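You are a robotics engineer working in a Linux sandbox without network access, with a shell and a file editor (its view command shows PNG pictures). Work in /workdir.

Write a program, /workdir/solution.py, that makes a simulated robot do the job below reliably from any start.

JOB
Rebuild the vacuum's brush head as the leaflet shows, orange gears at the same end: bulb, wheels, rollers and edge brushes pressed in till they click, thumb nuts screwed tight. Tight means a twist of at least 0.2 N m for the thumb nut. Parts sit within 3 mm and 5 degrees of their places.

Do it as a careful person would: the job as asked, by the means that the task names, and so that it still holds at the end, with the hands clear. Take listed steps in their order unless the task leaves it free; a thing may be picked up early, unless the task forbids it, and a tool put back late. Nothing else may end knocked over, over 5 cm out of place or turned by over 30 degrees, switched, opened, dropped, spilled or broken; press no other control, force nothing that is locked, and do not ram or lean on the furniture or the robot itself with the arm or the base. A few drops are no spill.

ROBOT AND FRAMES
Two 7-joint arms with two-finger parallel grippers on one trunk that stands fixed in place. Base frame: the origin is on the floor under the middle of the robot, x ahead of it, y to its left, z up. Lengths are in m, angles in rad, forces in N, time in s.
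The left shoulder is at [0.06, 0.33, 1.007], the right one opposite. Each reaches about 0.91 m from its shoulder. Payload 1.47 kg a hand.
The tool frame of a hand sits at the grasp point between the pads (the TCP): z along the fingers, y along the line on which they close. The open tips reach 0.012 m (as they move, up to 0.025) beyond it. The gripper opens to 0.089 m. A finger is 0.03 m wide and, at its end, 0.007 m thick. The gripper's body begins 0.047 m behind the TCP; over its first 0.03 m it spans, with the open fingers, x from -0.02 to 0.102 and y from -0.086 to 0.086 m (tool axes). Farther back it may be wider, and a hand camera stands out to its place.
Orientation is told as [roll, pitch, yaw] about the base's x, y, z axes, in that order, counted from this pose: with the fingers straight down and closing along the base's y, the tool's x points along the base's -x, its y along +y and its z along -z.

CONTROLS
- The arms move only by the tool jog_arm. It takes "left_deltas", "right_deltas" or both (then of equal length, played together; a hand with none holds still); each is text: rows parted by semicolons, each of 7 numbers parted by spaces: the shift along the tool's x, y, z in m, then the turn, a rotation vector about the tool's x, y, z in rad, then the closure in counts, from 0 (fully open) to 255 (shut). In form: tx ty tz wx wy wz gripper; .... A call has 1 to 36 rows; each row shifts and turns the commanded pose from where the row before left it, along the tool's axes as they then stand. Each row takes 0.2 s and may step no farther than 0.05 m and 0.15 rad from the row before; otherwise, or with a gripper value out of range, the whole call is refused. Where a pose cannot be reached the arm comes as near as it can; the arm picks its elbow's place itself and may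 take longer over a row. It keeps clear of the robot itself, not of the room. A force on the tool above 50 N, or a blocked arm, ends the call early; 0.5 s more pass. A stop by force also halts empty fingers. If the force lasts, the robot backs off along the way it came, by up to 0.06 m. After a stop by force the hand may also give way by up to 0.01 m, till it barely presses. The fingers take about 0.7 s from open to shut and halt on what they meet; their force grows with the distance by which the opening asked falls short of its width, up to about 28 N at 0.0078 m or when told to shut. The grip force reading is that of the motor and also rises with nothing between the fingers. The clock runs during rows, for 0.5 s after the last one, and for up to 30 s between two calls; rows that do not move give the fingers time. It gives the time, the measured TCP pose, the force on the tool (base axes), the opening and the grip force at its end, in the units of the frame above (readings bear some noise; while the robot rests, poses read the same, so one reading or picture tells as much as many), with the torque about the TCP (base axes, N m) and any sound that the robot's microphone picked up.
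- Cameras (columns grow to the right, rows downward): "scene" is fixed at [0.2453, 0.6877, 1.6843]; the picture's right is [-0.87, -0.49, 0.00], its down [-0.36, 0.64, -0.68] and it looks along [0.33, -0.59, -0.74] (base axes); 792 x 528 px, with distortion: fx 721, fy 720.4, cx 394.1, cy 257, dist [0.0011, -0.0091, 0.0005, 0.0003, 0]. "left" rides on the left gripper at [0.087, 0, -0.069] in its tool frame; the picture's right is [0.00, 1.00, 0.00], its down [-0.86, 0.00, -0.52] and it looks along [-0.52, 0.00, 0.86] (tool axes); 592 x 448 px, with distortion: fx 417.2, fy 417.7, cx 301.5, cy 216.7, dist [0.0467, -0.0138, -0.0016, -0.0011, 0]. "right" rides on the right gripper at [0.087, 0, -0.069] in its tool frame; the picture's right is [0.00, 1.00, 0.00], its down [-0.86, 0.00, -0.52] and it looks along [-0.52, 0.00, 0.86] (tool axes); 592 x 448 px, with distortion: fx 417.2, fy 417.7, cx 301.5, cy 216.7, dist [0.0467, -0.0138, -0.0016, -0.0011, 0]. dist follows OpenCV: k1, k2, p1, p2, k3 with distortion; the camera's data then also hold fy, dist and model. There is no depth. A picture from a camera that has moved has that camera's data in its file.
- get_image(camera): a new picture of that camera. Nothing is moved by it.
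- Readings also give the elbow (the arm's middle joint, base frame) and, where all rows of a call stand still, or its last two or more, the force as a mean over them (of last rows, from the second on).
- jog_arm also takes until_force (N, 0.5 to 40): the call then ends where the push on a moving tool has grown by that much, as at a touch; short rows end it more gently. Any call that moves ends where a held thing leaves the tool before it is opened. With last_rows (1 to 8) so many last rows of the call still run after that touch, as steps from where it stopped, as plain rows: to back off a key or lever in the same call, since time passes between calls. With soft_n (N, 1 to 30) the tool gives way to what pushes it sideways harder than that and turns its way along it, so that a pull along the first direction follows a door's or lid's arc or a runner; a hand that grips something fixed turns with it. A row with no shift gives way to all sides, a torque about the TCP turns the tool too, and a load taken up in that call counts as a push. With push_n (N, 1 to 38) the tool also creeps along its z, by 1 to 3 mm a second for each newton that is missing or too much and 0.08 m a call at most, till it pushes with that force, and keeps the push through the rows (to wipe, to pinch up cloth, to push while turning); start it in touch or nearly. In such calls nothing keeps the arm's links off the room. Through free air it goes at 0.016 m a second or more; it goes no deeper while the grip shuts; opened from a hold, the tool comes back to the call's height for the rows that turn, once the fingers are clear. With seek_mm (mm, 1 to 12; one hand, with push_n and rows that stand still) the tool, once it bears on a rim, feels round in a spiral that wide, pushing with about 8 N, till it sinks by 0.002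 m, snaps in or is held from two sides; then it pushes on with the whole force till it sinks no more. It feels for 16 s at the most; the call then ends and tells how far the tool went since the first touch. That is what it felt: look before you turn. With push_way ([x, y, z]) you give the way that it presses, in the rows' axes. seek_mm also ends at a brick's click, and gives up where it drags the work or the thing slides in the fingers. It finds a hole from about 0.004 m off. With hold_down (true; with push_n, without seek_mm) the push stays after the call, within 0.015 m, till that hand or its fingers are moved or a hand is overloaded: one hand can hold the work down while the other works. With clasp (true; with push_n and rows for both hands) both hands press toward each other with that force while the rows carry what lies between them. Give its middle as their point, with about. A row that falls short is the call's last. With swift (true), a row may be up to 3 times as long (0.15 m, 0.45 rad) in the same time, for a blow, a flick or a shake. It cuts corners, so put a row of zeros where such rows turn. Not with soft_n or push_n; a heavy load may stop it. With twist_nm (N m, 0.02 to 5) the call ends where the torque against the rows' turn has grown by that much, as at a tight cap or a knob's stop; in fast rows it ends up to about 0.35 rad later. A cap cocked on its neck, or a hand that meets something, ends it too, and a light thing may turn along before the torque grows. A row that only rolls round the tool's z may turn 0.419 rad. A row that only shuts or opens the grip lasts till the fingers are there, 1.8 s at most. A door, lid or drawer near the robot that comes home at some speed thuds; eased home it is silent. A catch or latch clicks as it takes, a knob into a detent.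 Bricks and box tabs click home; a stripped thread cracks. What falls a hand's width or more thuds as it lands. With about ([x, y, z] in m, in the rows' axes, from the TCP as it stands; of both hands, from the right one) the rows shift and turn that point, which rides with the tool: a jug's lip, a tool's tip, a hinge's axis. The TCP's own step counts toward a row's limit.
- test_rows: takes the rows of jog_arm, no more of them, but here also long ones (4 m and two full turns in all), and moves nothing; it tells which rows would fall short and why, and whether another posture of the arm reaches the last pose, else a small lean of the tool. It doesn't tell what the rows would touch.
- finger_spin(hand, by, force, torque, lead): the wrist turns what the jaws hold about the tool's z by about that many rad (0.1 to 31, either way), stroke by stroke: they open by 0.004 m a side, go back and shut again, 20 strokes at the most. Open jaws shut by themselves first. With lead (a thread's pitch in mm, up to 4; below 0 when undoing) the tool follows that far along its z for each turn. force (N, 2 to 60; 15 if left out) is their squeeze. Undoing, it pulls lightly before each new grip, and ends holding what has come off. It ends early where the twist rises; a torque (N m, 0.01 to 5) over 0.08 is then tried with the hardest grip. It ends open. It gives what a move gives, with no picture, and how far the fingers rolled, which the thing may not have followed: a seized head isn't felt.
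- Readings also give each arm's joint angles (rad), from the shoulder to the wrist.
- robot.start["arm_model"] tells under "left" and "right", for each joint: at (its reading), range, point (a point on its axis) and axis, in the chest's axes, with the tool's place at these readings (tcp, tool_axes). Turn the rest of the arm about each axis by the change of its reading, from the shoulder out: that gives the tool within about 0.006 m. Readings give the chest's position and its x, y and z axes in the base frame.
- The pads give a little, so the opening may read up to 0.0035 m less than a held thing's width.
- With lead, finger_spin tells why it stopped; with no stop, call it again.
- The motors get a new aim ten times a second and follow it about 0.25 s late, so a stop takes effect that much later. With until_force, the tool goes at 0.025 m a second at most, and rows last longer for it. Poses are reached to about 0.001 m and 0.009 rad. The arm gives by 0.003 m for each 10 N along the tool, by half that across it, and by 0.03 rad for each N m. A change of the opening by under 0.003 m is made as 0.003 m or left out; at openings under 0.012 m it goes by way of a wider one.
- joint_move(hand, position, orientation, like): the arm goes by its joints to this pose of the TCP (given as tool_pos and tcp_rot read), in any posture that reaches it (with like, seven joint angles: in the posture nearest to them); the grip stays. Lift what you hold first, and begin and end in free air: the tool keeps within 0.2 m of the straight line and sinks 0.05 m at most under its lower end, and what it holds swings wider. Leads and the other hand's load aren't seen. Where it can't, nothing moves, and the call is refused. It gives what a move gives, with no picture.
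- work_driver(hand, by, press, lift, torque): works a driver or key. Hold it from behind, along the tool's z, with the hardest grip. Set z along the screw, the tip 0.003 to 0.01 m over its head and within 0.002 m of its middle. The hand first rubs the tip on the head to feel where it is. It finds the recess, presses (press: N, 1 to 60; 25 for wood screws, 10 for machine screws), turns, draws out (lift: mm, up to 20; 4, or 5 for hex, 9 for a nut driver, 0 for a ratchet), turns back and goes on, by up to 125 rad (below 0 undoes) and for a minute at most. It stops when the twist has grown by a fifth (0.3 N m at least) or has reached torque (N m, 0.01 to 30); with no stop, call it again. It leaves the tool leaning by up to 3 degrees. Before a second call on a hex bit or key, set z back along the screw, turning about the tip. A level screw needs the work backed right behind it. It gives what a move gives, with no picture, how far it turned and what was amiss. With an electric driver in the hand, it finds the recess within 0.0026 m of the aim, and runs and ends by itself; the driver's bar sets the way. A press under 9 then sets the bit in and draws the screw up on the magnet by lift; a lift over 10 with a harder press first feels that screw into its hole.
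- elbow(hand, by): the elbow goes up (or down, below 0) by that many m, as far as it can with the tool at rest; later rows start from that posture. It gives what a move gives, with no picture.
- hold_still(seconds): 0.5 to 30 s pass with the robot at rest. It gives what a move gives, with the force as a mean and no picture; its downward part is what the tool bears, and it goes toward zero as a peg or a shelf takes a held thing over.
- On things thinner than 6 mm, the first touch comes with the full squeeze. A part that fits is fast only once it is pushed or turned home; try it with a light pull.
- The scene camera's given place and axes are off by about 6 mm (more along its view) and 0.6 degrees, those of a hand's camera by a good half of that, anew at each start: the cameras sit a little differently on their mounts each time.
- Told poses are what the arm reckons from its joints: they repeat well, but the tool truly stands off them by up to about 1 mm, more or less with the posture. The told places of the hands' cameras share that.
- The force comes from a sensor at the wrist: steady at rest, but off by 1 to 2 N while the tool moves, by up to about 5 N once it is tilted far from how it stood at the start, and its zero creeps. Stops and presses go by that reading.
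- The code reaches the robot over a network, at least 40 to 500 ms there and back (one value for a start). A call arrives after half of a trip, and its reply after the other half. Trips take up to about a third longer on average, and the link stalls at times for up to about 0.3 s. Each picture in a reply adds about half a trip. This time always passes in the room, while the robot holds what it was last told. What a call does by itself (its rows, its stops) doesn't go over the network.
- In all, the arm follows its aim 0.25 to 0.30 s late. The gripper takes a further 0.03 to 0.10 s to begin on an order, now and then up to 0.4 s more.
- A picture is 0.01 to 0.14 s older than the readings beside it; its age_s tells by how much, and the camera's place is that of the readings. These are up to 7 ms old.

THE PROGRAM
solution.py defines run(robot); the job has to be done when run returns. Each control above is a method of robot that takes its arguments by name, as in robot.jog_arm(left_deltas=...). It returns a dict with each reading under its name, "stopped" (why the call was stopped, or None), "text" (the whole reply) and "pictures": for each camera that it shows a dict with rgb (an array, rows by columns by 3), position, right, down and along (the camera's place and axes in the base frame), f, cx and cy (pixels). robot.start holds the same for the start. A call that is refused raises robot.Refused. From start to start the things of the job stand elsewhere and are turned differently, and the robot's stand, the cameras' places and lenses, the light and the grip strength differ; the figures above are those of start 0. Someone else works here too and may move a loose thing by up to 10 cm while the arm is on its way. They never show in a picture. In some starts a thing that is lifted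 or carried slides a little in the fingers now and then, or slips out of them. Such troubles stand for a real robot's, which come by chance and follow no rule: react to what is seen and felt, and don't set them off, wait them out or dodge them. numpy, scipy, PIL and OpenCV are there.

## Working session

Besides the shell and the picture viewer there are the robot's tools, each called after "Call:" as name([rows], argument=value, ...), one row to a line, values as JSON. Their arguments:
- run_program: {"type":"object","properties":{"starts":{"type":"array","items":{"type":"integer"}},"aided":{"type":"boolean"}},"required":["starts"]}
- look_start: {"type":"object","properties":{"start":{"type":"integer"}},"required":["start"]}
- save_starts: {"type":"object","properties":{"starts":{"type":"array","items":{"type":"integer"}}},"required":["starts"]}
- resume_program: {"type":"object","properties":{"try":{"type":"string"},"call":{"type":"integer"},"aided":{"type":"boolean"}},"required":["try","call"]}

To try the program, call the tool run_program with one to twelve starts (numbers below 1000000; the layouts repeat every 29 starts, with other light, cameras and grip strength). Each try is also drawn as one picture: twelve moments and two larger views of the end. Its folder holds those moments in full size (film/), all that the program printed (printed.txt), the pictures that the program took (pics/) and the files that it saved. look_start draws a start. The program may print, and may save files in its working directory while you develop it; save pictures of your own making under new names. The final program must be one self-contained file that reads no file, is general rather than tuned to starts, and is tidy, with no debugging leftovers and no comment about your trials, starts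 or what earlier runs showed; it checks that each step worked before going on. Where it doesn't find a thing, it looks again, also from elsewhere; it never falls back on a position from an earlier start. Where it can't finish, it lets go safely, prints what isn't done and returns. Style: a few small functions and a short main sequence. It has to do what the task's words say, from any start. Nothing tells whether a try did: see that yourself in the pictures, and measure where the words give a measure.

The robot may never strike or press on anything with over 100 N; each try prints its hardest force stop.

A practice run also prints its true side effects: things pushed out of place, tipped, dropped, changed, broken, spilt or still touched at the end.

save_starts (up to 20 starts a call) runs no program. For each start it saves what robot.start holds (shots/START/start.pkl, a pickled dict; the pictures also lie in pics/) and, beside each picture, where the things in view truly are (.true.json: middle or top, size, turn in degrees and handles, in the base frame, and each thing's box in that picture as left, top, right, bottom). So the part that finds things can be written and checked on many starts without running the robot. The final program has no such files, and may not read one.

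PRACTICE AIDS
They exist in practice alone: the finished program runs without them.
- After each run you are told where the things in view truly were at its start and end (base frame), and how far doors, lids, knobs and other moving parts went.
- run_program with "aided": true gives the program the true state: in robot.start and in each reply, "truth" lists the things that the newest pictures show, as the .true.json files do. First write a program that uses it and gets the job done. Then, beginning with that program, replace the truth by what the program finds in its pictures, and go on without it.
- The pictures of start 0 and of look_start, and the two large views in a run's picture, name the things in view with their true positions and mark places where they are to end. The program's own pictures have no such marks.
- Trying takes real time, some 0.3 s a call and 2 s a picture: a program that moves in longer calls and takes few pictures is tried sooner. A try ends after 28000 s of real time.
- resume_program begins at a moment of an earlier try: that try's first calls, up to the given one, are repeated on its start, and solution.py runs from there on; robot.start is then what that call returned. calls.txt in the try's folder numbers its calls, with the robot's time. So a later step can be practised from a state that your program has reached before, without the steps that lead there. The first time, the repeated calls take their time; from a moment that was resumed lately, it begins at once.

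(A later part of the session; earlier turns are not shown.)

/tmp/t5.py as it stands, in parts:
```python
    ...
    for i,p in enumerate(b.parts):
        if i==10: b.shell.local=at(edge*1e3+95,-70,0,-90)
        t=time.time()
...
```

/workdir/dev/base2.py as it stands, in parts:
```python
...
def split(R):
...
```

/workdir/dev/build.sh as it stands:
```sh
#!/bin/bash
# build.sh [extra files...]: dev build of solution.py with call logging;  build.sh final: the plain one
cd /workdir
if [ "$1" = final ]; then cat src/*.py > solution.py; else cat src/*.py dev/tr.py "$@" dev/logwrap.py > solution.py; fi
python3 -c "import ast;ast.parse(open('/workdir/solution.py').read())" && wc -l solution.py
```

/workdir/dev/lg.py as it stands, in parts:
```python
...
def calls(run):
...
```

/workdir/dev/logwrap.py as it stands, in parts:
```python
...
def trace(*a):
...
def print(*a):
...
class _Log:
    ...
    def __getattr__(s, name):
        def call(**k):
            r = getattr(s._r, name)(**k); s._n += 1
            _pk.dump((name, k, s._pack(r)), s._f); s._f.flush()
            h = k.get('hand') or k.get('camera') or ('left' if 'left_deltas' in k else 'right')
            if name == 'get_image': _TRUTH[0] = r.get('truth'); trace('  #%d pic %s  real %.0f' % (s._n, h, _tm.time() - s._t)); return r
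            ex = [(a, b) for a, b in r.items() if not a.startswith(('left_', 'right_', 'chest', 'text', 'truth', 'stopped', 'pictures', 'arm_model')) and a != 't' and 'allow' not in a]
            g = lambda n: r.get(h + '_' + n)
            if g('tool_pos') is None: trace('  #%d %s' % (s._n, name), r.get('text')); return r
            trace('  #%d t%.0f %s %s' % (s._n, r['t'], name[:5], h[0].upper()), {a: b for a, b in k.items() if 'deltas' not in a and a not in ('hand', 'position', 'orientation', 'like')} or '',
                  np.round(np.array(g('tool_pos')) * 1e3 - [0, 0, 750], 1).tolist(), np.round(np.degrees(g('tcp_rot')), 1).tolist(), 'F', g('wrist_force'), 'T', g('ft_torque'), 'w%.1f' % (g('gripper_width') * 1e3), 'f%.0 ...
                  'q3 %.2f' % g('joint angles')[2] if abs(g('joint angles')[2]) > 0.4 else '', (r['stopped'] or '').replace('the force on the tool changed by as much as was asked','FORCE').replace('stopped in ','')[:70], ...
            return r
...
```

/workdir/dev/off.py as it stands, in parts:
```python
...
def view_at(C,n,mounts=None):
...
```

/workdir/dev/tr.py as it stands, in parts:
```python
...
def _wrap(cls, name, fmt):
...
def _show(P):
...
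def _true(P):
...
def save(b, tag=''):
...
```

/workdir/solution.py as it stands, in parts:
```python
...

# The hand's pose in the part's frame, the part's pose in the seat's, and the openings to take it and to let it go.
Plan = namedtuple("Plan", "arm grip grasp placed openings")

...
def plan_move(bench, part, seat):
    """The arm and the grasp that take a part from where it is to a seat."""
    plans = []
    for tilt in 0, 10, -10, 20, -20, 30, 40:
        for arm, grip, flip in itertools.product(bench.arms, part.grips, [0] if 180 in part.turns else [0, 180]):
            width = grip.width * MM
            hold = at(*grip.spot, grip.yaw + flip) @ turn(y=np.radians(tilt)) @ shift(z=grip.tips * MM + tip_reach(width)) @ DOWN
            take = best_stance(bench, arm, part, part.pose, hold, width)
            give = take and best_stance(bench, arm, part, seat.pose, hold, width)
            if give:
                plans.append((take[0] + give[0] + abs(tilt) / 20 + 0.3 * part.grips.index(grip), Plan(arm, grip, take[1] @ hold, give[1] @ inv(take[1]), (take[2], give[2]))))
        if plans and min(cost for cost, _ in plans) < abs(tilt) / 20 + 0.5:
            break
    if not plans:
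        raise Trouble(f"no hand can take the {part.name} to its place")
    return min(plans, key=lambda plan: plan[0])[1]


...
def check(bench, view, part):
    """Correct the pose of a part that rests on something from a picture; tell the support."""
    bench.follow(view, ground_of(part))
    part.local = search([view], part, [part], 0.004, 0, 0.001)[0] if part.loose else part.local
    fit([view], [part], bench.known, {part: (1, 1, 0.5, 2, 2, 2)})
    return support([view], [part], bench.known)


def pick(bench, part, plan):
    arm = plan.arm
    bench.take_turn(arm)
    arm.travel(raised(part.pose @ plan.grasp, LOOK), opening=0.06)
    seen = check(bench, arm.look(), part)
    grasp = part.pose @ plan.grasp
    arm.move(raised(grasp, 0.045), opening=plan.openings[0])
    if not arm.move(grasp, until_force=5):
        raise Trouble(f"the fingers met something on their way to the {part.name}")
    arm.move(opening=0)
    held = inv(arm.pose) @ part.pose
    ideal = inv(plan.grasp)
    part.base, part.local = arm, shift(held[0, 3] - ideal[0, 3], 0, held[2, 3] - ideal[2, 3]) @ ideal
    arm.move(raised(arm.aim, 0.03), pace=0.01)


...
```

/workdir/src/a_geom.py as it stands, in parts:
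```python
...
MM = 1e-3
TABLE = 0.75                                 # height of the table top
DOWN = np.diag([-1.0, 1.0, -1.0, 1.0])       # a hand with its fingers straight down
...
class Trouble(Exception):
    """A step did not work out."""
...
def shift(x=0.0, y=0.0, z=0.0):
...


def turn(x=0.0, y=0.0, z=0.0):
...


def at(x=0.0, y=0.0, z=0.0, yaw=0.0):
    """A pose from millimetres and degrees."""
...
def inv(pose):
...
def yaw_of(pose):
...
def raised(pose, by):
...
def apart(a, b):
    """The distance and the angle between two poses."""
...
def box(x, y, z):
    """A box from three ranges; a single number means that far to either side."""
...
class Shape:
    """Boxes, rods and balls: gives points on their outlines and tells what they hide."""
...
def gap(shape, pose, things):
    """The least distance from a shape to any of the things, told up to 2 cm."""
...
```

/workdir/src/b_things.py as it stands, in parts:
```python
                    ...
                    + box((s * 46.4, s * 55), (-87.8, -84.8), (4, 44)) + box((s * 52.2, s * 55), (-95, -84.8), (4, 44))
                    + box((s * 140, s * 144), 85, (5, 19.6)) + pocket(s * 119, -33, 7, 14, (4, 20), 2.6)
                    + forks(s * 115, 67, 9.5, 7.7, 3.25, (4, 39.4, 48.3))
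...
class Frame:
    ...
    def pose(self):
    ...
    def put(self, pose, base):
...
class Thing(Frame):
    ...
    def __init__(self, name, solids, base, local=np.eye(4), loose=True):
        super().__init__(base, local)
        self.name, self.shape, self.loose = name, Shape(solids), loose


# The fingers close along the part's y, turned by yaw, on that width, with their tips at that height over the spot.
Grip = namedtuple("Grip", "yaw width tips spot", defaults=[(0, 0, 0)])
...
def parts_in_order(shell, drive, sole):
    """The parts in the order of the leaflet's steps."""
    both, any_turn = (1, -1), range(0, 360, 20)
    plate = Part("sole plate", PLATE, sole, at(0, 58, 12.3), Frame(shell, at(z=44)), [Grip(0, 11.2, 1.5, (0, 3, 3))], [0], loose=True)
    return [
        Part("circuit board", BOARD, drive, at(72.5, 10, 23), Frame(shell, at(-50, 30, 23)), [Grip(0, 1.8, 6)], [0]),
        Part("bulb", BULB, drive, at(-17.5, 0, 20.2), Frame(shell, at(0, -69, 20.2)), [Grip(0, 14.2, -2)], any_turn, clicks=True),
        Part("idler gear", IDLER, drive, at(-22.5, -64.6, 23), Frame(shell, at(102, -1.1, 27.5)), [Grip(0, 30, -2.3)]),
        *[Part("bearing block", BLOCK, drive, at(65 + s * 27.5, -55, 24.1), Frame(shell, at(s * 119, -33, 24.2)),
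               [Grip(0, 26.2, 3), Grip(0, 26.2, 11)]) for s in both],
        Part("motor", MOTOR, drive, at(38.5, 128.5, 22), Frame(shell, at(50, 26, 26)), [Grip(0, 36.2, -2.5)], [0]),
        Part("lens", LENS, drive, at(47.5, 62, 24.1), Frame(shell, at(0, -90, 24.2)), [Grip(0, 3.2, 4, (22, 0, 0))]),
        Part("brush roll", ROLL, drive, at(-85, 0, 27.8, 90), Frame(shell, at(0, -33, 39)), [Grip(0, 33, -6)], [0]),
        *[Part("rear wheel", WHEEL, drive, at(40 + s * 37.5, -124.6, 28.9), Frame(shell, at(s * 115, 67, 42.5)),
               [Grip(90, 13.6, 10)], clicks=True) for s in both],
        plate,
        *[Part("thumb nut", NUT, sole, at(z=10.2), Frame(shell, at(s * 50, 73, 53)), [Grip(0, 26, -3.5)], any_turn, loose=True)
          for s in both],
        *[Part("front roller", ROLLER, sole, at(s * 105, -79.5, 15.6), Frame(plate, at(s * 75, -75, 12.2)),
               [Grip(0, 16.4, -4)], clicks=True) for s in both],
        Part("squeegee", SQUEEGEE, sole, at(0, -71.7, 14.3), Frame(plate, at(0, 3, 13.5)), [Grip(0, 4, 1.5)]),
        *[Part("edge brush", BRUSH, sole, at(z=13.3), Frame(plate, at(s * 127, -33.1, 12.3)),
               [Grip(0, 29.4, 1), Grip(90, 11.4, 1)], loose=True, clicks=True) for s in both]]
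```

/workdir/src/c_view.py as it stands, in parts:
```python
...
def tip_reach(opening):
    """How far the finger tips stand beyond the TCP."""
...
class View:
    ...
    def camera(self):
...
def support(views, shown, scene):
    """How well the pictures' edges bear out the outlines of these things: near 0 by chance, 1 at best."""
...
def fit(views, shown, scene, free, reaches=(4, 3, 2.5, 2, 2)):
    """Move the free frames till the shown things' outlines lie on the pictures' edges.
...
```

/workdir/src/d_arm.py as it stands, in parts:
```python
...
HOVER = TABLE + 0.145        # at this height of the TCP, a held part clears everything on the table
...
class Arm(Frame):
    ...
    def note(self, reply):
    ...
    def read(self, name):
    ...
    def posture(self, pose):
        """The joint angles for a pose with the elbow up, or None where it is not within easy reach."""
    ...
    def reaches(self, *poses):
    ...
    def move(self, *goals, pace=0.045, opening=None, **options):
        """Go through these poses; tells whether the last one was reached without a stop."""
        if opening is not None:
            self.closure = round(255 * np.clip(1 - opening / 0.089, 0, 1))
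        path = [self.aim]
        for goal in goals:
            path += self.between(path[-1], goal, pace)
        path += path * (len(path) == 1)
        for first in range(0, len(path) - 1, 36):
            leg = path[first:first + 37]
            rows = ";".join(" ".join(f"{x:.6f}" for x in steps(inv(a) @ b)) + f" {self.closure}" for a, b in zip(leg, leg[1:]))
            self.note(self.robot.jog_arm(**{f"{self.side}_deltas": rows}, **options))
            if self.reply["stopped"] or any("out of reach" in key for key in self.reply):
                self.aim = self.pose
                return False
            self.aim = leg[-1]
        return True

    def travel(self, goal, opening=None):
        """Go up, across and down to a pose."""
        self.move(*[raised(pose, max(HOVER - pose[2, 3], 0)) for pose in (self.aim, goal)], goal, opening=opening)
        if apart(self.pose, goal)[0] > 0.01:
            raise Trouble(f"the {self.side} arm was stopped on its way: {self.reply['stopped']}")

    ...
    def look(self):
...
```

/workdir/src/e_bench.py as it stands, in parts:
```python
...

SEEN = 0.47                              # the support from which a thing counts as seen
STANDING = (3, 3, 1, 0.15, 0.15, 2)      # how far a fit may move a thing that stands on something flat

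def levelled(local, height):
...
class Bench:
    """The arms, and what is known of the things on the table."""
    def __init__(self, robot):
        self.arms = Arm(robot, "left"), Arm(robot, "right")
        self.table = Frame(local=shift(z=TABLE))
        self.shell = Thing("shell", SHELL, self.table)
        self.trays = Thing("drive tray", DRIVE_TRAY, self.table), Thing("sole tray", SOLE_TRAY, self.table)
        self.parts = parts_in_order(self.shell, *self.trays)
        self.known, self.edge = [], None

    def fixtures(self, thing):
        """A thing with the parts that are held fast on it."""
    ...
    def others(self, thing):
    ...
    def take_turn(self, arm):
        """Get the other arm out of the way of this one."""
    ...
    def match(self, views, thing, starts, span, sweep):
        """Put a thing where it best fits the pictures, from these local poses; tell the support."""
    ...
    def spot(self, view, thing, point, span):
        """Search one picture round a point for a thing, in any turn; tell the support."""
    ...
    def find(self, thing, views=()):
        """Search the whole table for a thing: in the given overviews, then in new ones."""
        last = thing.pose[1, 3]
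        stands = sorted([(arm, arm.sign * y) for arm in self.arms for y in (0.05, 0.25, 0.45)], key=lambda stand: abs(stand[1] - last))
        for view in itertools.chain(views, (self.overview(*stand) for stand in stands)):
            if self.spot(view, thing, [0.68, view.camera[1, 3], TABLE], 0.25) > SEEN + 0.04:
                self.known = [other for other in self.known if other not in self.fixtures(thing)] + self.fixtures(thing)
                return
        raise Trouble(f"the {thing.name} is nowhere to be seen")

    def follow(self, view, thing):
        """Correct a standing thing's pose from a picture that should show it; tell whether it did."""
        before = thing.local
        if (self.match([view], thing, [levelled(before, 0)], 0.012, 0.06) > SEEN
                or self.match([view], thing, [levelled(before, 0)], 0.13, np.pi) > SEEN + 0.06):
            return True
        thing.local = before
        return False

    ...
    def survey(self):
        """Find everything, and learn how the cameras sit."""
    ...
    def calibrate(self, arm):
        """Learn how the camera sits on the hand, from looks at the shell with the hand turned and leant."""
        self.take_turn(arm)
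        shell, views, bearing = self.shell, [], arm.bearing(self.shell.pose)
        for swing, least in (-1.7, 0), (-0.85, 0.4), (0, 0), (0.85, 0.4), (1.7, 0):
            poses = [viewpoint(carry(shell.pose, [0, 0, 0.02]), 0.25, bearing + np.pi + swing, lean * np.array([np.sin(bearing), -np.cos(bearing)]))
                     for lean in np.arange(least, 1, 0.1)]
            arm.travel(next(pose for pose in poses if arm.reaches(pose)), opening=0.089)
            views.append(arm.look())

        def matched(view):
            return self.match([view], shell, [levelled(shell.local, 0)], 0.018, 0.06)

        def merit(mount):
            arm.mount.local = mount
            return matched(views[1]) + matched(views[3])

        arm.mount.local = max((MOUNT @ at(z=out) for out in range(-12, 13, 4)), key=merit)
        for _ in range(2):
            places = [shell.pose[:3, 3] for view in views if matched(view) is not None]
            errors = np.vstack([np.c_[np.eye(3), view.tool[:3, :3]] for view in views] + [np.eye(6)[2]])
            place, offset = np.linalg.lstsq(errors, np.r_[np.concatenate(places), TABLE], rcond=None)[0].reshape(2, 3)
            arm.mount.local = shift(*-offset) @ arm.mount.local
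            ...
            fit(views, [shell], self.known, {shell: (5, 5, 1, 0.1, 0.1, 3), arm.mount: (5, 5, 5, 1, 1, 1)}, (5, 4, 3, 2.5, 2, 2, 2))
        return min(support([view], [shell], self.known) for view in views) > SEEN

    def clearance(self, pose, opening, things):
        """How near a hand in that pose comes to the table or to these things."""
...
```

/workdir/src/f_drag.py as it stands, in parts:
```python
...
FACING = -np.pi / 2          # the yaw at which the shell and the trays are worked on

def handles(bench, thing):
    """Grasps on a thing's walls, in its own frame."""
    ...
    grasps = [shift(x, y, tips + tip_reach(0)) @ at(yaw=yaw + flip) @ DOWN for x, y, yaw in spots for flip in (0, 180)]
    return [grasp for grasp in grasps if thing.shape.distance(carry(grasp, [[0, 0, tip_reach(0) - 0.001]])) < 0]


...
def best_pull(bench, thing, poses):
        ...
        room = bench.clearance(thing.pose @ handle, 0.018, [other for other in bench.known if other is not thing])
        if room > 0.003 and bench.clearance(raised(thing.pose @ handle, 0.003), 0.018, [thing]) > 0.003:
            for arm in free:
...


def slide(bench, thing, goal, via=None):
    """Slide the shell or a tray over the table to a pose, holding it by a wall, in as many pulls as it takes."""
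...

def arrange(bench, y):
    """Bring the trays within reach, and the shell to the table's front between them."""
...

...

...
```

View /workdir/view/a.png

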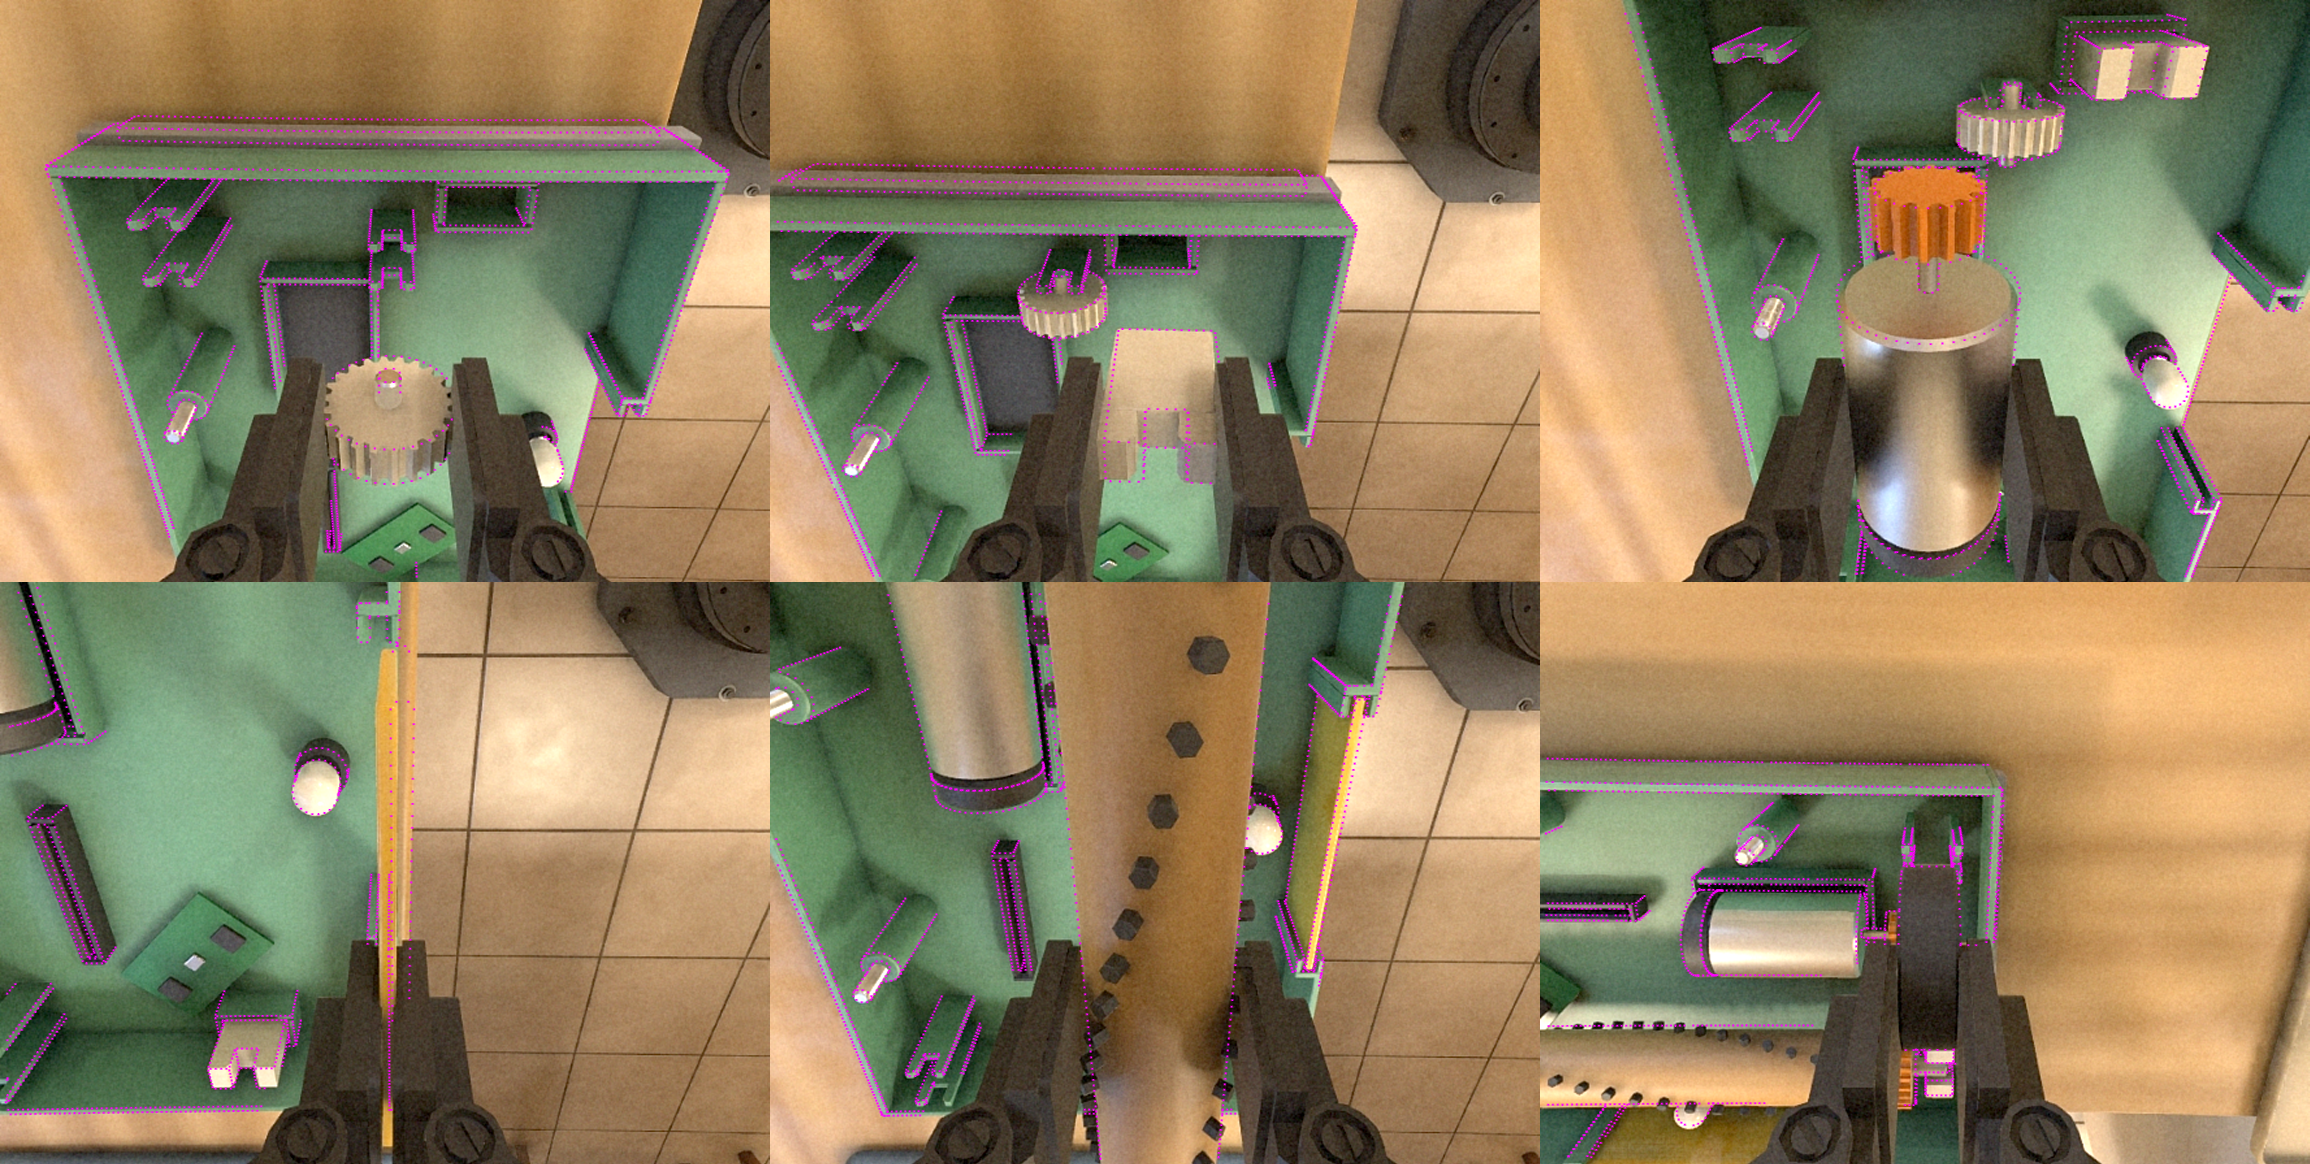

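```bash
cd /workdir && cat > dev/ex8.py <<'E'
def run(robot):
    z='0 0 0 0 0 0 255'
    robot.jog_arm(left_deltas=';'.join([z]*8), push_n=12)
    robot.jog_arm(left_deltas=';'.join([z]*3))
    robot.jog_arm(left_deltas=';'.join([z]*8), push_n=20, soft_n=1)
    robot.jog_arm(left_deltas=';'.join([z]*3))
    robot.jog_arm(left_deltas=';'.join([z]*10), push_n=30)
    robot.jog_arm(left_deltas=';'.join([z]*10), push_n=38)
    robot.jog_arm(left_deltas=';'.join([z]*10), push_n=38, hold_down=True)
    for i in range(3): robot.jog_arm(left_deltas=';'.join(['0 0 0.001 0 0 0 255']*3))
    robot.jog_arm(left_deltas='0 0 0 0 0 0 180')
    robot.jog_arm(left_deltas=';'.join(['0 0 -0.01 0 0 0 180']*5))
    robot.get_image(camera='left')
E
dev/build.sh dev/ex8.py
```

```text
1037 solution.py
```

Call:
resume_program(try="010_start3", call=91, aided=true)

```text
start 3: the program ran to its end; ended at 243 s after 13 calls; force stops 1, the hardest at 52 N; side effects: none; picture: runs/012_start3/film.png
truly, at the start (base frame, m): brush head shell middle [0.741, 0.117, 0.78], turned -6.0 degrees; brush roll middle [0.75, 0.518, 0.778], turned 0.0 degrees; brush motor middle [0.879, 0.385, 0.772], turned -90.0 degrees; idler gear middle [0.686, 0.456, 0.773], turned -90.0 degrees; circuit board middle [0.761, 0.361, 0.773], turned -90.0 degrees; headlamp lens middle [0.813, 0.386, 0.774], turned -90.0 degrees; sole plate middle [0.798, -0.23, 0.771], turned -90.0 degrees; squeegee strip middle [0.668, -0.23, 0.764], turned -90.0 degrees; bearing block middle [0.696, 0.396, 0.774], turned -90.0 degrees; bearing block middle [0.696, 0.341, 0.774], turned -90.0 degrees; headlamp bulb middle [0.751, 0.451, 0.77], turned -90.0 degrees; rear wheel middle [0.626, 0.43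, 0.779], turned -90.0 degrees; front roller middle [0.66, -0.125, 0.766], turned -90.0 degrees; edge brush middle [0.627, -0.135, 0.76], turned 159.0 degrees; thumb nut middle [0.615, -0.2, 0.76], turned -90.0 degrees; rear wheel middle [0.626, 0.355, 0.779], turned -90.0 degrees
truly, at the end (base frame, m): brush head shell middle [0.625, 0.061, 0.78], turned -88.0 degrees; brush roll middle [0.63, 0.518, 0.778], turned 0.0 degrees; brush motor middle [0.758, 0.384, 0.772], turned -90.0 degrees; idler gear middle [0.565, 0.456, 0.773], turned -91.0 degrees; circuit board middle [0.655, 0.11, 0.769], turned -34.0 degrees; headlamp lens middle [0.692, 0.385, 0.774], turned -90.0 degrees; sole plate middle [0.728, -0.382, 0.771], turned -90.0 degrees; bearing block middle [0.575, 0.396, 0.774], turned -90.0 degrees; bearing block middle [0.575, 0.341, 0.774], turned -90.0 degrees; headlamp bulb middle [0.556, 0.059, 0.771], turned -133.0 degrees; rear wheel middle [0.505, 0.431, 0.779], turned -90.0 degrees; rear wheel middle [0.504, 0.356, 0.779], turned -90.0 degrees; front roller middle [0.591, -0.487, 0.766], turned -90.0 degrees; edge brush middle [0.535, -0.462, 0.76], turned -64.0 degrees; thumb nut middle [0.545, -0.413, 0.76], turned -90.0 degrees; brush head sole tray middle [0.67, -0.382, 0.759], turned -90.0 degrees
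```

```bash
cd /workdir && cat runs/012_start3/trace.txt | cut -c1-260
```

```text
  #1 t222 jog_a L {'push_n': 12} [553.3, 60.2, 44.7] [0.1, 1.5, 150.0] F [-2.0, 3.3, 12.0] T [0.0, 0.07, -0.01] w13.9 f28 q3 0.57  
  #2 t223 jog_a L  [553.4, 60.1, 44.7] [0.1, 1.5, 150.0] F [-1.9, 3.2, 12.1] T [0.02, 0.08, -0.02] w13.9 f28 q3 0.57  
  #3 t225 jog_a L {'push_n': 20, 'soft_n': 1} [553.4, 60.3, 44.6] [0.2, 2.2, 149.9] F [-0.4, 0.9, 19.3] T [-0.07, 0.01, -0.02] w13.9 f27 q3 0.57  
  #4 t227 jog_a L  [553.4, 60.3, 44.6] [0.2, 2.3, 149.9] F [-0.3, 1.0, 19.3] T [-0.08, 0.01, -0.02] w13.9 f28 q3 0.57  
  #5 t229 jog_a L {'push_n': 30} [554.8, 59.5, 40.5] [0.1, 2.4, 150.0] F [-3.2, 4.1, 28.3] T [-0.05, 0.06, -0.01] w13.6 f28 q3 0.56  
  #6 t232 jog_a L {'push_n': 38} [555.2, 59.2, 39.5] [0.0, 2.4, 149.9] F [-7.4, 6.2, 38.5] T [0.06, 0.24, -0.02] w13.6 f28 q3 0.56  
  #7 t235 jog_a L {'push_n': 38, 'hold_down': True} [555.4, 59.1, 39.5] [0.0, 2.4, 149.9] F [-7.5, 6.2, 38.5] T [0.07, 0.23, -0.02] w13.6 f28 q3 0.56  
  #8 t236 jog_a L  [555.5, 59.0, 39.5] [0.0, 2.4, 149.9] F [-10.0, 7.8, 44.2] T [0.11, 0.31, -0.01] w13.6 f28 q3 0.56  
  #9 t238 jog_a L  [556.0, 59.3, 40.3] [0.0, 2.3, 149.9] F [-2.2, 1.6, 6.5] T [-0.06, 0.05, 0.01] w13.6 f28 q3 0.56 row 3 (left hand): the force on the tool passed its limit at 52 N (the [('stops so far', '1, the hardest at 52 N')]
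  #10 t239 jog_a L  [556.9, 58.8, 40.2] [-0.1, 2.5, 149.9] F [-3.1, 2.5, 8.9] T [-0.07, 0.06, 0.01] w13.6 f28 q3 0.56  [('stops so far', '1, the hardest at 52 N')]
  #11 t240 jog_a L  [556.9, 58.9, 40.2] [0.0, 2.3, 149.9] F [-0.1, 0.6, 0.4] T [-0.11, -0.02, 0.0] w26.4 f0 q3 0.56  [('stops so far', '1, the hardest at 52 N')]
  #12 t242 jog_a L  [554.7, 59.7, 85.6] [0.0, 2.4, 149.9] F [-0.1, 0.6, 0.1] T [-0.1, -0.02, -0.01] w26.4 f0 q3 0.60  [('stops so far', '1, the hardest at 52 N')]
  #13 pic left  real 102
```

```bash
cd /workdir
python3 - <<'E'
p='src/d_arm.py';s=open(p).read()
s=s.replace('''        path = [self.aim]
''','''        path = [self.aim if (apart(self.aim, self.pose) < [0.002, 0.02]).all() else self.pose]
''')
s=s.replace('''    def travel(self, goal''','''    def trim(self, goal):
        """Go to a pose nearby, and take out what the joints leave of the way."""
        for _ in range(4):
            self.move(goal)
            if (apart(self.pose, goal) < [0.0005, 0.005]).all():
                return
            self.aim = self.pose

    def push(self, newtons, **options):
        """Bear down with that force."""
        rows = ";".join([f"0 0 0 0 0 0 {self.closure}"] * 6)
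        way = (self.pose[:3, :3].T @ [0, 0, -1]).tolist()
        self.note(self.robot.jog_arm(**{f"{self.side}_deltas": rows}, push_n=newtons, push_way=way, **options))
        self.aim = self.pose

    def rise(self, by, pace=0.045):
        return self.move(raised(self.pose, by), pace=pace)

    def travel(self, goal''')
s=s.replace('''        self.move(*[raised(pose, max(HOVER - pose[2, 3], 0)) for pose in (self.aim, goal)], goal, opening=opening)
        if apart(self.pose, goal)[0] > 0.01:
''','''        free = self.move(*[raised(pose, max(HOVER - pose[2, 3], 0)) for pose in (self.pose, goal)], goal, opening=opening)
        if free and apart(self.pose, goal)[0] > 0.003:
            self.move(goal)
        if apart(self.pose, goal)[0] > 0.01:
''')
open(p,'w').write(s)
p='src/b_things.py';s=open(p).read()
s=s.replace("box((s * 140, s * 144), 85, (5, 19.6))","box((s * 140, s * 144), 93, (6, 19.6))")
open(p,'w').write(s)
p='src/e_bench.py';s=open(p).read()
s=s.replace('''0.012, 0.06) > SEEN
                or self.match([view], thing, [levelled(before, 0)], 0.13, np.pi) > SEEN + 0.06):''','''0.012, 0.06) > 0.35
                or self.match([view], thing, [levelled(before, 0)], 0.13, np.pi) > SEEN):''')
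open(p,'w').write(s)
p='src/f_drag.py';s=open(p).read()
a=s.index('def arrange')
s=s[:a]+'''def facing(x, y):
    return shift(x, y, TABLE) @ turn(z=FACING)


def bring_trays(bench):
    """Slide the trays within reach, and apart to make room for the shell."""
    (drive, sole), plate = bench.trays, bench.plate
    slide(bench, drive, facing(0.63, max(drive.pose[1, 3], 0.365)))
    slide(bench, sole, facing(min(sole.pose[0, 3], 0.735 - plate.local[1, 3]), min(sole.pose[1, 3], -0.385)))


def bring_shell(bench, inset, y):
    """Slide the shell to the table's front."""
    goal = facing(bench.edge + inset, y)

    def room_to_turn(start):
        if apart(start, goal)[1] < 0.5:
            return start
        return shift(min(start[0, 3], bench.edge + 0.14), np.clip(start[1, 3], -0.04, 0.04), TABLE) @ turn(z=yaw_of(start))

    slide(bench, bench.shell, goal, room_to_turn)
'''
s=s.replace('''    return [grasp for grasp in grasps if thing.shape''','''    if bench.plate.base is thing is bench.shell:
        return [bench.plate.local @ hold_of(bench.plate.grips[0], flip) for flip in (0, 180)]
    return [grasp for grasp in grasps if thing.shape''')
s=s.replace("if room > 0.003 and bench","if room > 0.001 and bench")
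s=s.replace('''def handles(bench''','''def hold_of(grip, flip=0, tilt=0):
    """The hand's pose in the frame of the part that it grips."""
    return at(*grip.spot, grip.yaw + flip) @ turn(y=np.radians(tilt)) @ shift(z=grip.tips * MM + tip_reach(grip.width * MM)) @ DOWN


def handles(bench''')
open(p,'w').write(s)
p='src/e_bench.py';s=open(p).read()
s=s.replace('''        self.known, self.edge''','''        self.plate = next(part for part in self.parts if part.name == "sole plate")
        self.known, self.edge''')
open(p,'w').write(s)
E
cat > src/g_parts.py <<'E'


# ---------------------------------------------------------------- picking and placing

LOOK = 0.075                               # how far over a grasp or a seat the hand stops to look
IN_HAND = (1.5, 0.3, 1.5, 1, 3, 0.7)       # how far a fit may move a part in the fingers

# The hand's pose in the part's frame, the part's pose in the seat's, and the openings to take it and to let it go.
Plan = namedtuple("Plan", "arm grip grasp placed openings")


def ground_of(frame):
    """The shell, tray or loose thing that a frame rides on."""
    while frame.base.base is not None:
        frame = frame.base
    return frame


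def best_stance(bench, arm, part, site, hold, width):
    """Of the turns that leave a part the same, the best for a hand that holds it at a site: cost, turn and opening."""
    stances, outward = [], (site.pose - ground_of(site).pose)[:3, 3] * [1, 1, 0]
    for yaw in part.turns:
        hand = site.pose @ at(yaw=yaw) @ hold
        angles = arm.posture(hand)
        if angles is not None and arm.reaches(raised(hand, max(LOOK, HOVER - hand[2, 3]))):
            for margin in 0.008, 0.004, 0.0025:
                room = bench.clearance(hand, width + 2 * margin, bench.others(part))
                if room > 0.001:
                    cramp = 200 * (0.004 - min(room, margin, 0.004)) - 10 * margin
                    strain = 0.05 * abs(angles[6]) + max(0.9 - angles[3], 0)
                    stances.append((cramp + strain + 1.5 * outward @ hand[:3, 0], at(yaw=yaw), width + 2 * margin))
    return min(stances, key=lambda stance: stance[0], default=None)


def plan_move(bench, part, seat):
    """The arm and the grasp that take a part from where it is to a seat."""
    plans = []
    for tilt in 0, 10, -10, 20, -20, 30, 40:
        for arm, grip, flip in itertools.product(bench.arms, part.grips, [0] if 180 in part.turns else [0, 180]):
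            hold = hold_of(grip, flip, tilt)
            take = best_stance(bench, arm, part, part, hold, grip.width * MM)
            give = take and best_stance(bench, arm, part, seat, hold, grip.width * MM)
            if give:
                cost = take[0] + give[0] + abs(tilt) / 15 + 0.3 * part.grips.index(grip)
                plans.append((cost, Plan(arm, grip, take[1] @ hold, give[1] @ inv(take[1]), (take[2], give[2]))))
        if plans and min(cost for cost, _ in plans) < abs(tilt) / 15 + 1:
            break
    if not plans:
        raise Trouble(f"no hand can take the {part.name} to its place")
    return min(plans, key=lambda plan: plan[0])[1]


def check(bench, view, part):
    """Correct the pose of a part that rests on something from a picture; tell the support."""
    bench.follow(view, ground_of(part))
    if part.loose:
        return bench.match([view], part, [part.local], 0.015, 0 if part.name == "thumb nut" else 0.3)
    fit([view], [part], bench.known, {part: (1, 1, 0.5, 2, 2, 2)})
    return support([view], [part], bench.known)


def pick(bench, part, plan):
    arm = plan.arm
    bench.take_turn(arm)
    arm.travel(raised(part.pose @ plan.grasp, LOOK), opening=0.06)
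    seen = check(bench, arm.look(), part)
    grasp = part.pose @ plan.grasp
    arm.move(raised(grasp, 0.04), opening=plan.openings[0])
    if not arm.move(grasp, until_force=5):
        raise Trouble(f"the fingers met something on their way to the {part.name}")
    arm.trim(grasp)
    arm.move(opening=0)
    held, ideal = inv(arm.pose) @ part.pose, inv(plan.grasp)
    part.base, part.local = arm, shift(*(held - ideal)[:3, 3] * [1, 0, 1]) @ ideal
    arm.rise(0.025, pace=0.006)


def in_hand(bench, view, part):
    fit([view], [part], bench.known, {part: IN_HAND})
    return support([view], [part], bench.known)


def lower_into(bench, part, seat, plan):
    """Line a held part up with its seat by sight and lower it till it bears; tell how far above the seat it stays."""
    arm = plan.arm

    def goal(lift):
        return raised(seat.pose @ plan.placed @ inv(part.local), lift)

    entry = next(lift for lift in np.arange(0, 1, 0.002) if gap(part.shape, raised(seat.pose, lift), bench.others(part)) > 0.003)
    arm.travel(goal(LOOK))
    for lift in entry + 0.004, entry:
        view = arm.look()
        in_hand(bench, view, part)
        bench.follow(view, ground_of(seat))
        arm.move(goal(lift))
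    arm.trim(goal(entry))
    arm.move(goal(-0.004), pace=0.002, until_force=5)
    return (part.pose - seat.pose)[2, 3]


def let_go(arm, part, seat, plan):
    part.put(seat.pose @ plan.placed, seat.base)
    part.loose = False
    arm.move(opening=plan.openings[1])
    arm.rise(0.024, pace=0.004)


def press(arm, part):
    """Press on a part with the shut fingers till it clicks."""
    arm.move(opening=0)
    arm.move(raised(arm.pose, -0.03), pace=0.003, until_force=4)
    for newtons in 14, 22, 30, 38, 41, 44, 47:
        if newtons <= 38:
            arm.push(newtons, soft_n=1)
        else:
            arm.rise(-(newtons - arm.read("wrist_force")[2]) / 2500)
        if "snap" in arm.reply.get("heard", ""):
            break
    arm.rise(0.05, pace=0.01)


def screw(arm):
    for _ in range(6):
        arm.note(arm.robot.finger_spin(hand=arm.side, by=31, force=25, torque=0.3, lead=1.0))
        trace(arm.reply["text"].split("chest axes")[1])
        if arm.reply["stopped"]:
            break


def install(bench, part):
    plan = plan_move(bench, part, part.seat)
    arm = plan.arm
    pick(bench, part, plan)
    high = lower_into(bench, part, part.seat, plan)
    if part.name == "thumb nut":
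        save(bench, "nut on stud")
        screw(arm)
    elif high > 0.003:
        arm.push(10, seek_mm=4)
        trace("    after seek", (part.pose - part.seat.pose)[2, 3])
    let_go(arm, part, part.seat, plan)
    if part.clicks:
        press(arm, part)
    arm.move(raised(part.pose @ plan.grasp, LOOK), opening=0.06)
    check(bench, arm.look(), part)
E
cat >> dev/tr.py <<'E'
_wrap(None, 'in_hand', lambda r, b, v, p: '%s %.2f local %s %s' % (p.name, r, _show(p.local @ DOWN), _true(p.pose)))
_wrap(None, 'lower_into', lambda r, b, p, s, pl: '%s HIGH %.1f' % (p.name, r * 1e3))
E
cat > dev/ex6.py <<'E'
def run(robot):
    b = Bench(robot); b.survey()
    bring_trays(b); bring_shell(b, 0.095, 0.06)
    for part in b.parts[:12]:
        if part is b.plate: bring_shell(b, 0.083, -0.07)
        save(b, part.name)
        install(b, part)
    save(b, 'done')
E
dev/build.sh dev/ex6.py; python3 /tmp/t5.py | sed 's/np.float64//g' | tail -18 | cut -c1-150
cat > /tmp/t8.py <<'E'
exec(open('/workdir/dev/off.py').read())
for run in sorted(glob.glob('/workdir/runs/007*')):
    C=calls(run+'/log.pkl')
    class R: start=C[0][2]
    b=Bench(R());P=[n for n in range(1,len(C)) if C[n][0]=='get_image'][:4]
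    V=[view_at(C,n) for n in P];out=[];t0=time.time()
    T=[t for v in V for t in v.truth]
    for th,vs in [(b.shell,V[1::2]),(b.trays[0],V[:1]),(b.trays[1],V[2:3])]+[(p,V[2:3]) for p in b.parts if p.loose]:
        for v in vs:
            s=b.spot(v,th,[.68,v.camera[1,3],TABLE],.25)
            t=min([t for t in T if th.name in t['name']],key=lambda t:np.linalg.norm(t['centre'][:2]-th.pose[:2,3]),default=None)
            out.append('%s %.2f(%s)'%(th.name.split()[-1],s,'%.0f'%(1e3*np.linalg.norm(t['centre'][:2]-th.pose[:2,3])) if t else '?'))
        b.known+=b.fixtures(th)
    print(run[-7:],' '.join(out),round(time.time()-t0))
E
python3 /tmp/t8.py
```

```text
1116 solution.py
circuit board left (0, 1.8, 6, (0, 0, 0)) [ 0.    0.   30.99  0.    0.    0.  ] 0 [17.8 17.8] entry 0.014 0.2 [(17.4), (12.8)]
bulb left (0, 14.2, -2, (0, 0, 0)) [  0.     0.    22.93   0.     0.   -80.  ] -40 [30.2 30.2] entry 0.014 1.5 [(9.6), (8.0)]
idler gear left (0, 30, -2.3, (0, 0, 0)) [  0.   0.  22.   0.   0. 180.] -180 [46. 46.] entry 0.022 0.3 [(6.4), (6.6)]
no hand can take the bearing block to its place
bearing block left (0, 26.2, 3, (0, 0, 0)) [ 0.    0.   27.53  0.    0.    0.  ] 180 [42.2 42.2] entry 0.02 0.4 [(16.5), (2.5)]
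motor left (0, 36.2, -2.5, (0, 0, 0)) [ 0.    0.   21.43  0.    0.    0.  ] 0 [52.2 44.2] entry 0.014 0.3 [(10.1), (3.8)]
lens left (0, 3.2, 4, (22, 0, 0)) [22.    0.   28.98  0.    0.    0.  ] 180 [19.2 11.2] entry 0.044 0.3 [(16.5), (4.8)]
brush roll left (0, 33, -6, (0, 0, 0)) [  0.     0.    18.12   0.     0.   180.  ] 0 [49. 41.] entry 0.01 0.2 [(13.9), (2.4)]
rear wheel left (90, 13.6, 10, (0, 0, 0)) [ -0.    -6.07  34.4    7.85   7.85 -89.75] 0 [29.6 29.6] entry 0.032 0.3 [(7.1), (5.4)]
rear wheel left (90, 13.6, 10, (0, 0, 0)) [  0.     0.    34.93  -0.    -0.   -90.  ] 0 [29.6 29.6] entry 0.032 0.2 [(8.1), (6.3)]
sole plate right (0, 11.2, 1.5, (0, 3, 3)) [ 0.    3.   29.44  0.    0.    0.  ] 0 [27.2 19.2] entry 0.018000000000000002 0.4 [(13.3), (5.5)]
thumb nut right (0, 26, -3.5, (0, 0, 0)) [   0.      0.     21.04   -0.     -0.   -120.  ] 160 [42. 42.] entry 0.016 1.4 [(3.8), (3.6)]
thumb nut right (0, 26, -3.5, (0, 0, 0)) [ -0.63  -3.6   20.72   8.72   7.32 -99.72] -40 [42. 42.] entry 0.016 1.8 [(2.1), (1.9)]
front roller right (0, 16.4, -4, (0, 0, 0)) [ 0.    0.   20.92  0.    0.    0.  ] 0 [24.4 32.4] entry 0.016 0.2 [(5.1), (5.9)]
front roller right (0, 16.4, -4, (0, 0, 0)) [  0.     0.    20.92   0.     0.   180.  ] 0 [32.4 32.4] entry 0.016 0.2 [(8.3), (5.9)]
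squeegee right (0, 4, 1.5, (0, 0, 0)) [  0.     0.    26.48   0.     0.   180.  ] -180 [20. 20.] entry 0.014 0.2 [(6.1), (4.9)]
edge brush right (0, 29.4, 1, (0, 0, 0)) [ 0.    0.   25.34  0.    0.    0.  ] 0 [45.4 45.4] entry 0.014 0.3 [(6.5), (4.7)]
edge brush right (0, 29.4, 1, (0, 0, 0)) [ 0.    0.   25.34  0.    0.    0.  ] 180 [45.4 45.4] entry 0.014 0.3 [(6.5), (4.7)]
_start1 shell 0.74(7) shell 0.76(8) tray 0.60(?) tray 0.56(?) plate 0.67(8) nut 0.82(70) nut 0.66(8) brush 0.70(166) brush 0.67(7) 25
start10 shell 0.72(3) shell 0.71(5) tray 0.64(?) tray 0.55(?) plate 0.68(3) nut 0.81(4) nut 0.80(42) brush 0.69(4) brush 0.62(158) 23
_start2 shell 0.60(8) shell 0.66(6) tray 0.57(?) tray 0.54(?) plate 0.67(5) nut 0.75(4) nut 0.71(52) brush 0.70(5) brush 0.63(217) 29
_start3 shell 0.73(1) shell 0.63(9) tray 0.61(?) tray 0.53(?) plate 0.53(7) nut 0.80(66) nut 0.78(8) brush 0.68(180) brush 0.60(9) 37
_start4 shell 0.72(3) shell 0.65(4) tray 0.62(?) tray 0.55(?) plate 0.63(3) nut 0.83(4) nut 0.80(62) brush 0.70(131) brush 0.70(4) 26
_start5 shell 0.68(2) shell 0.73(4) tray 0.61(?) tray 0.55(?) plate 0.67(4) nut 0.83(5) nut 0.82(59) brush 0.67(5) brush 0.62(161) 25
_start6 shell 0.61(7) shell 0.72(5) tray 0.62(?) tray 0.55(?) plate 0.62(7) nut 0.82(67) nut 0.71(4) brush 0.69(5) brush 0.58(192) 24
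_start7 shell 0.66(4) shell 0.64(5) tray 0.56(?) tray 0.48(?) plate 0.56(3) nut 0.80(54) nut 0.67(5) brush 0.68(174) brush 0.58(6) 24
```

```bash
cd /workdir && python3 - <<'E'
p='src/b_things.py';s=open(p).read()
s=s.replace("Grip(0, 26.2, 11)]","Grip(90, 12.2, 11.8)]").replace("[Grip(0, 30, -2.3)]","[Grip(0, 30, -5)]").replace("[Grip(0, 36.2, -2.5)]","[Grip(0, 36.2, -5.5)]")
s=s.replace('''        self.name, self.shape, self.loose = name, Shape(solids), loose
''','''        self.name, self.shape, self.loose = name, Shape(solids), loose
        self.sure = 0.38 if self.shape.radius > 0.15 else 0.5        # the support from which it counts as seen
''')
open(p,'w').write(s)
p='src/e_bench.py';s=open(p).read()
s=s.replace('''SEEN = 0.47                              # the support from which a thing counts as seen
''','')
s=s.replace("0.25) > SEEN + 0.04:","0.25) > thing.sure:").replace("0.13, np.pi) > SEEN):","0.13, np.pi) > thing.sure):").replace("for view in views) > SEEN","for view in views) > 0.47")
open(p,'w').write(s)
E
sed -i 's/at(edge\*1e3+95,-70/at(edge*1e3+83,-70/' /tmp/t5.py; python3 /tmp/t5.py | sed 's/np.float64//g' | tail -18 | cut -c1-150 | sed -n '3,6p;12,13p'; dev/build.sh dev/ex6.py
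```

```text
idler gear left (0, 30, -5, (0, 0, 0)) [  0.    0.   19.3   0.    0.  180. ] -180 [46. 46.] entry 0.022 0.5 [(6.4), (3.9)]
bearing block left (90, 12.2, 11.8, (0, 0, 0)) [  0.     0.    36.74  -0.    -0.   -90.  ] 0 [28.2 17.2] entry 0.02 0.6 [(20.0), (1.5)]
bearing block left (0, 26.2, 3, (0, 0, 0)) [ 0.    0.   27.53  0.    0.    0.  ] 180 [42.2 42.2] entry 0.02 0.5 [(16.5), (2.5)]
motor left (0, 36.2, -5.5, (0, 0, 0)) [ 0.    0.   18.43  0.    0.    0.  ] 0 [52.2 44.2] entry 0.014 0.4 [(7.5), (3.3)]
thumb nut right (0, 26, -3.5, (0, 0, 0)) [   0.      0.     21.04   -0.     -0.   -120.  ] 160 [42. 42.] entry 0.016 2.4 [(3.8), (3.6)]
thumb nut right (0, 26, -3.5, (0, 0, 0)) [   0.      0.     21.04   -0.     -0.   -100.  ] -120 [42. 42.] entry 0.016 2.3 [(3.8), (3.6)]
1116 solution.py
```

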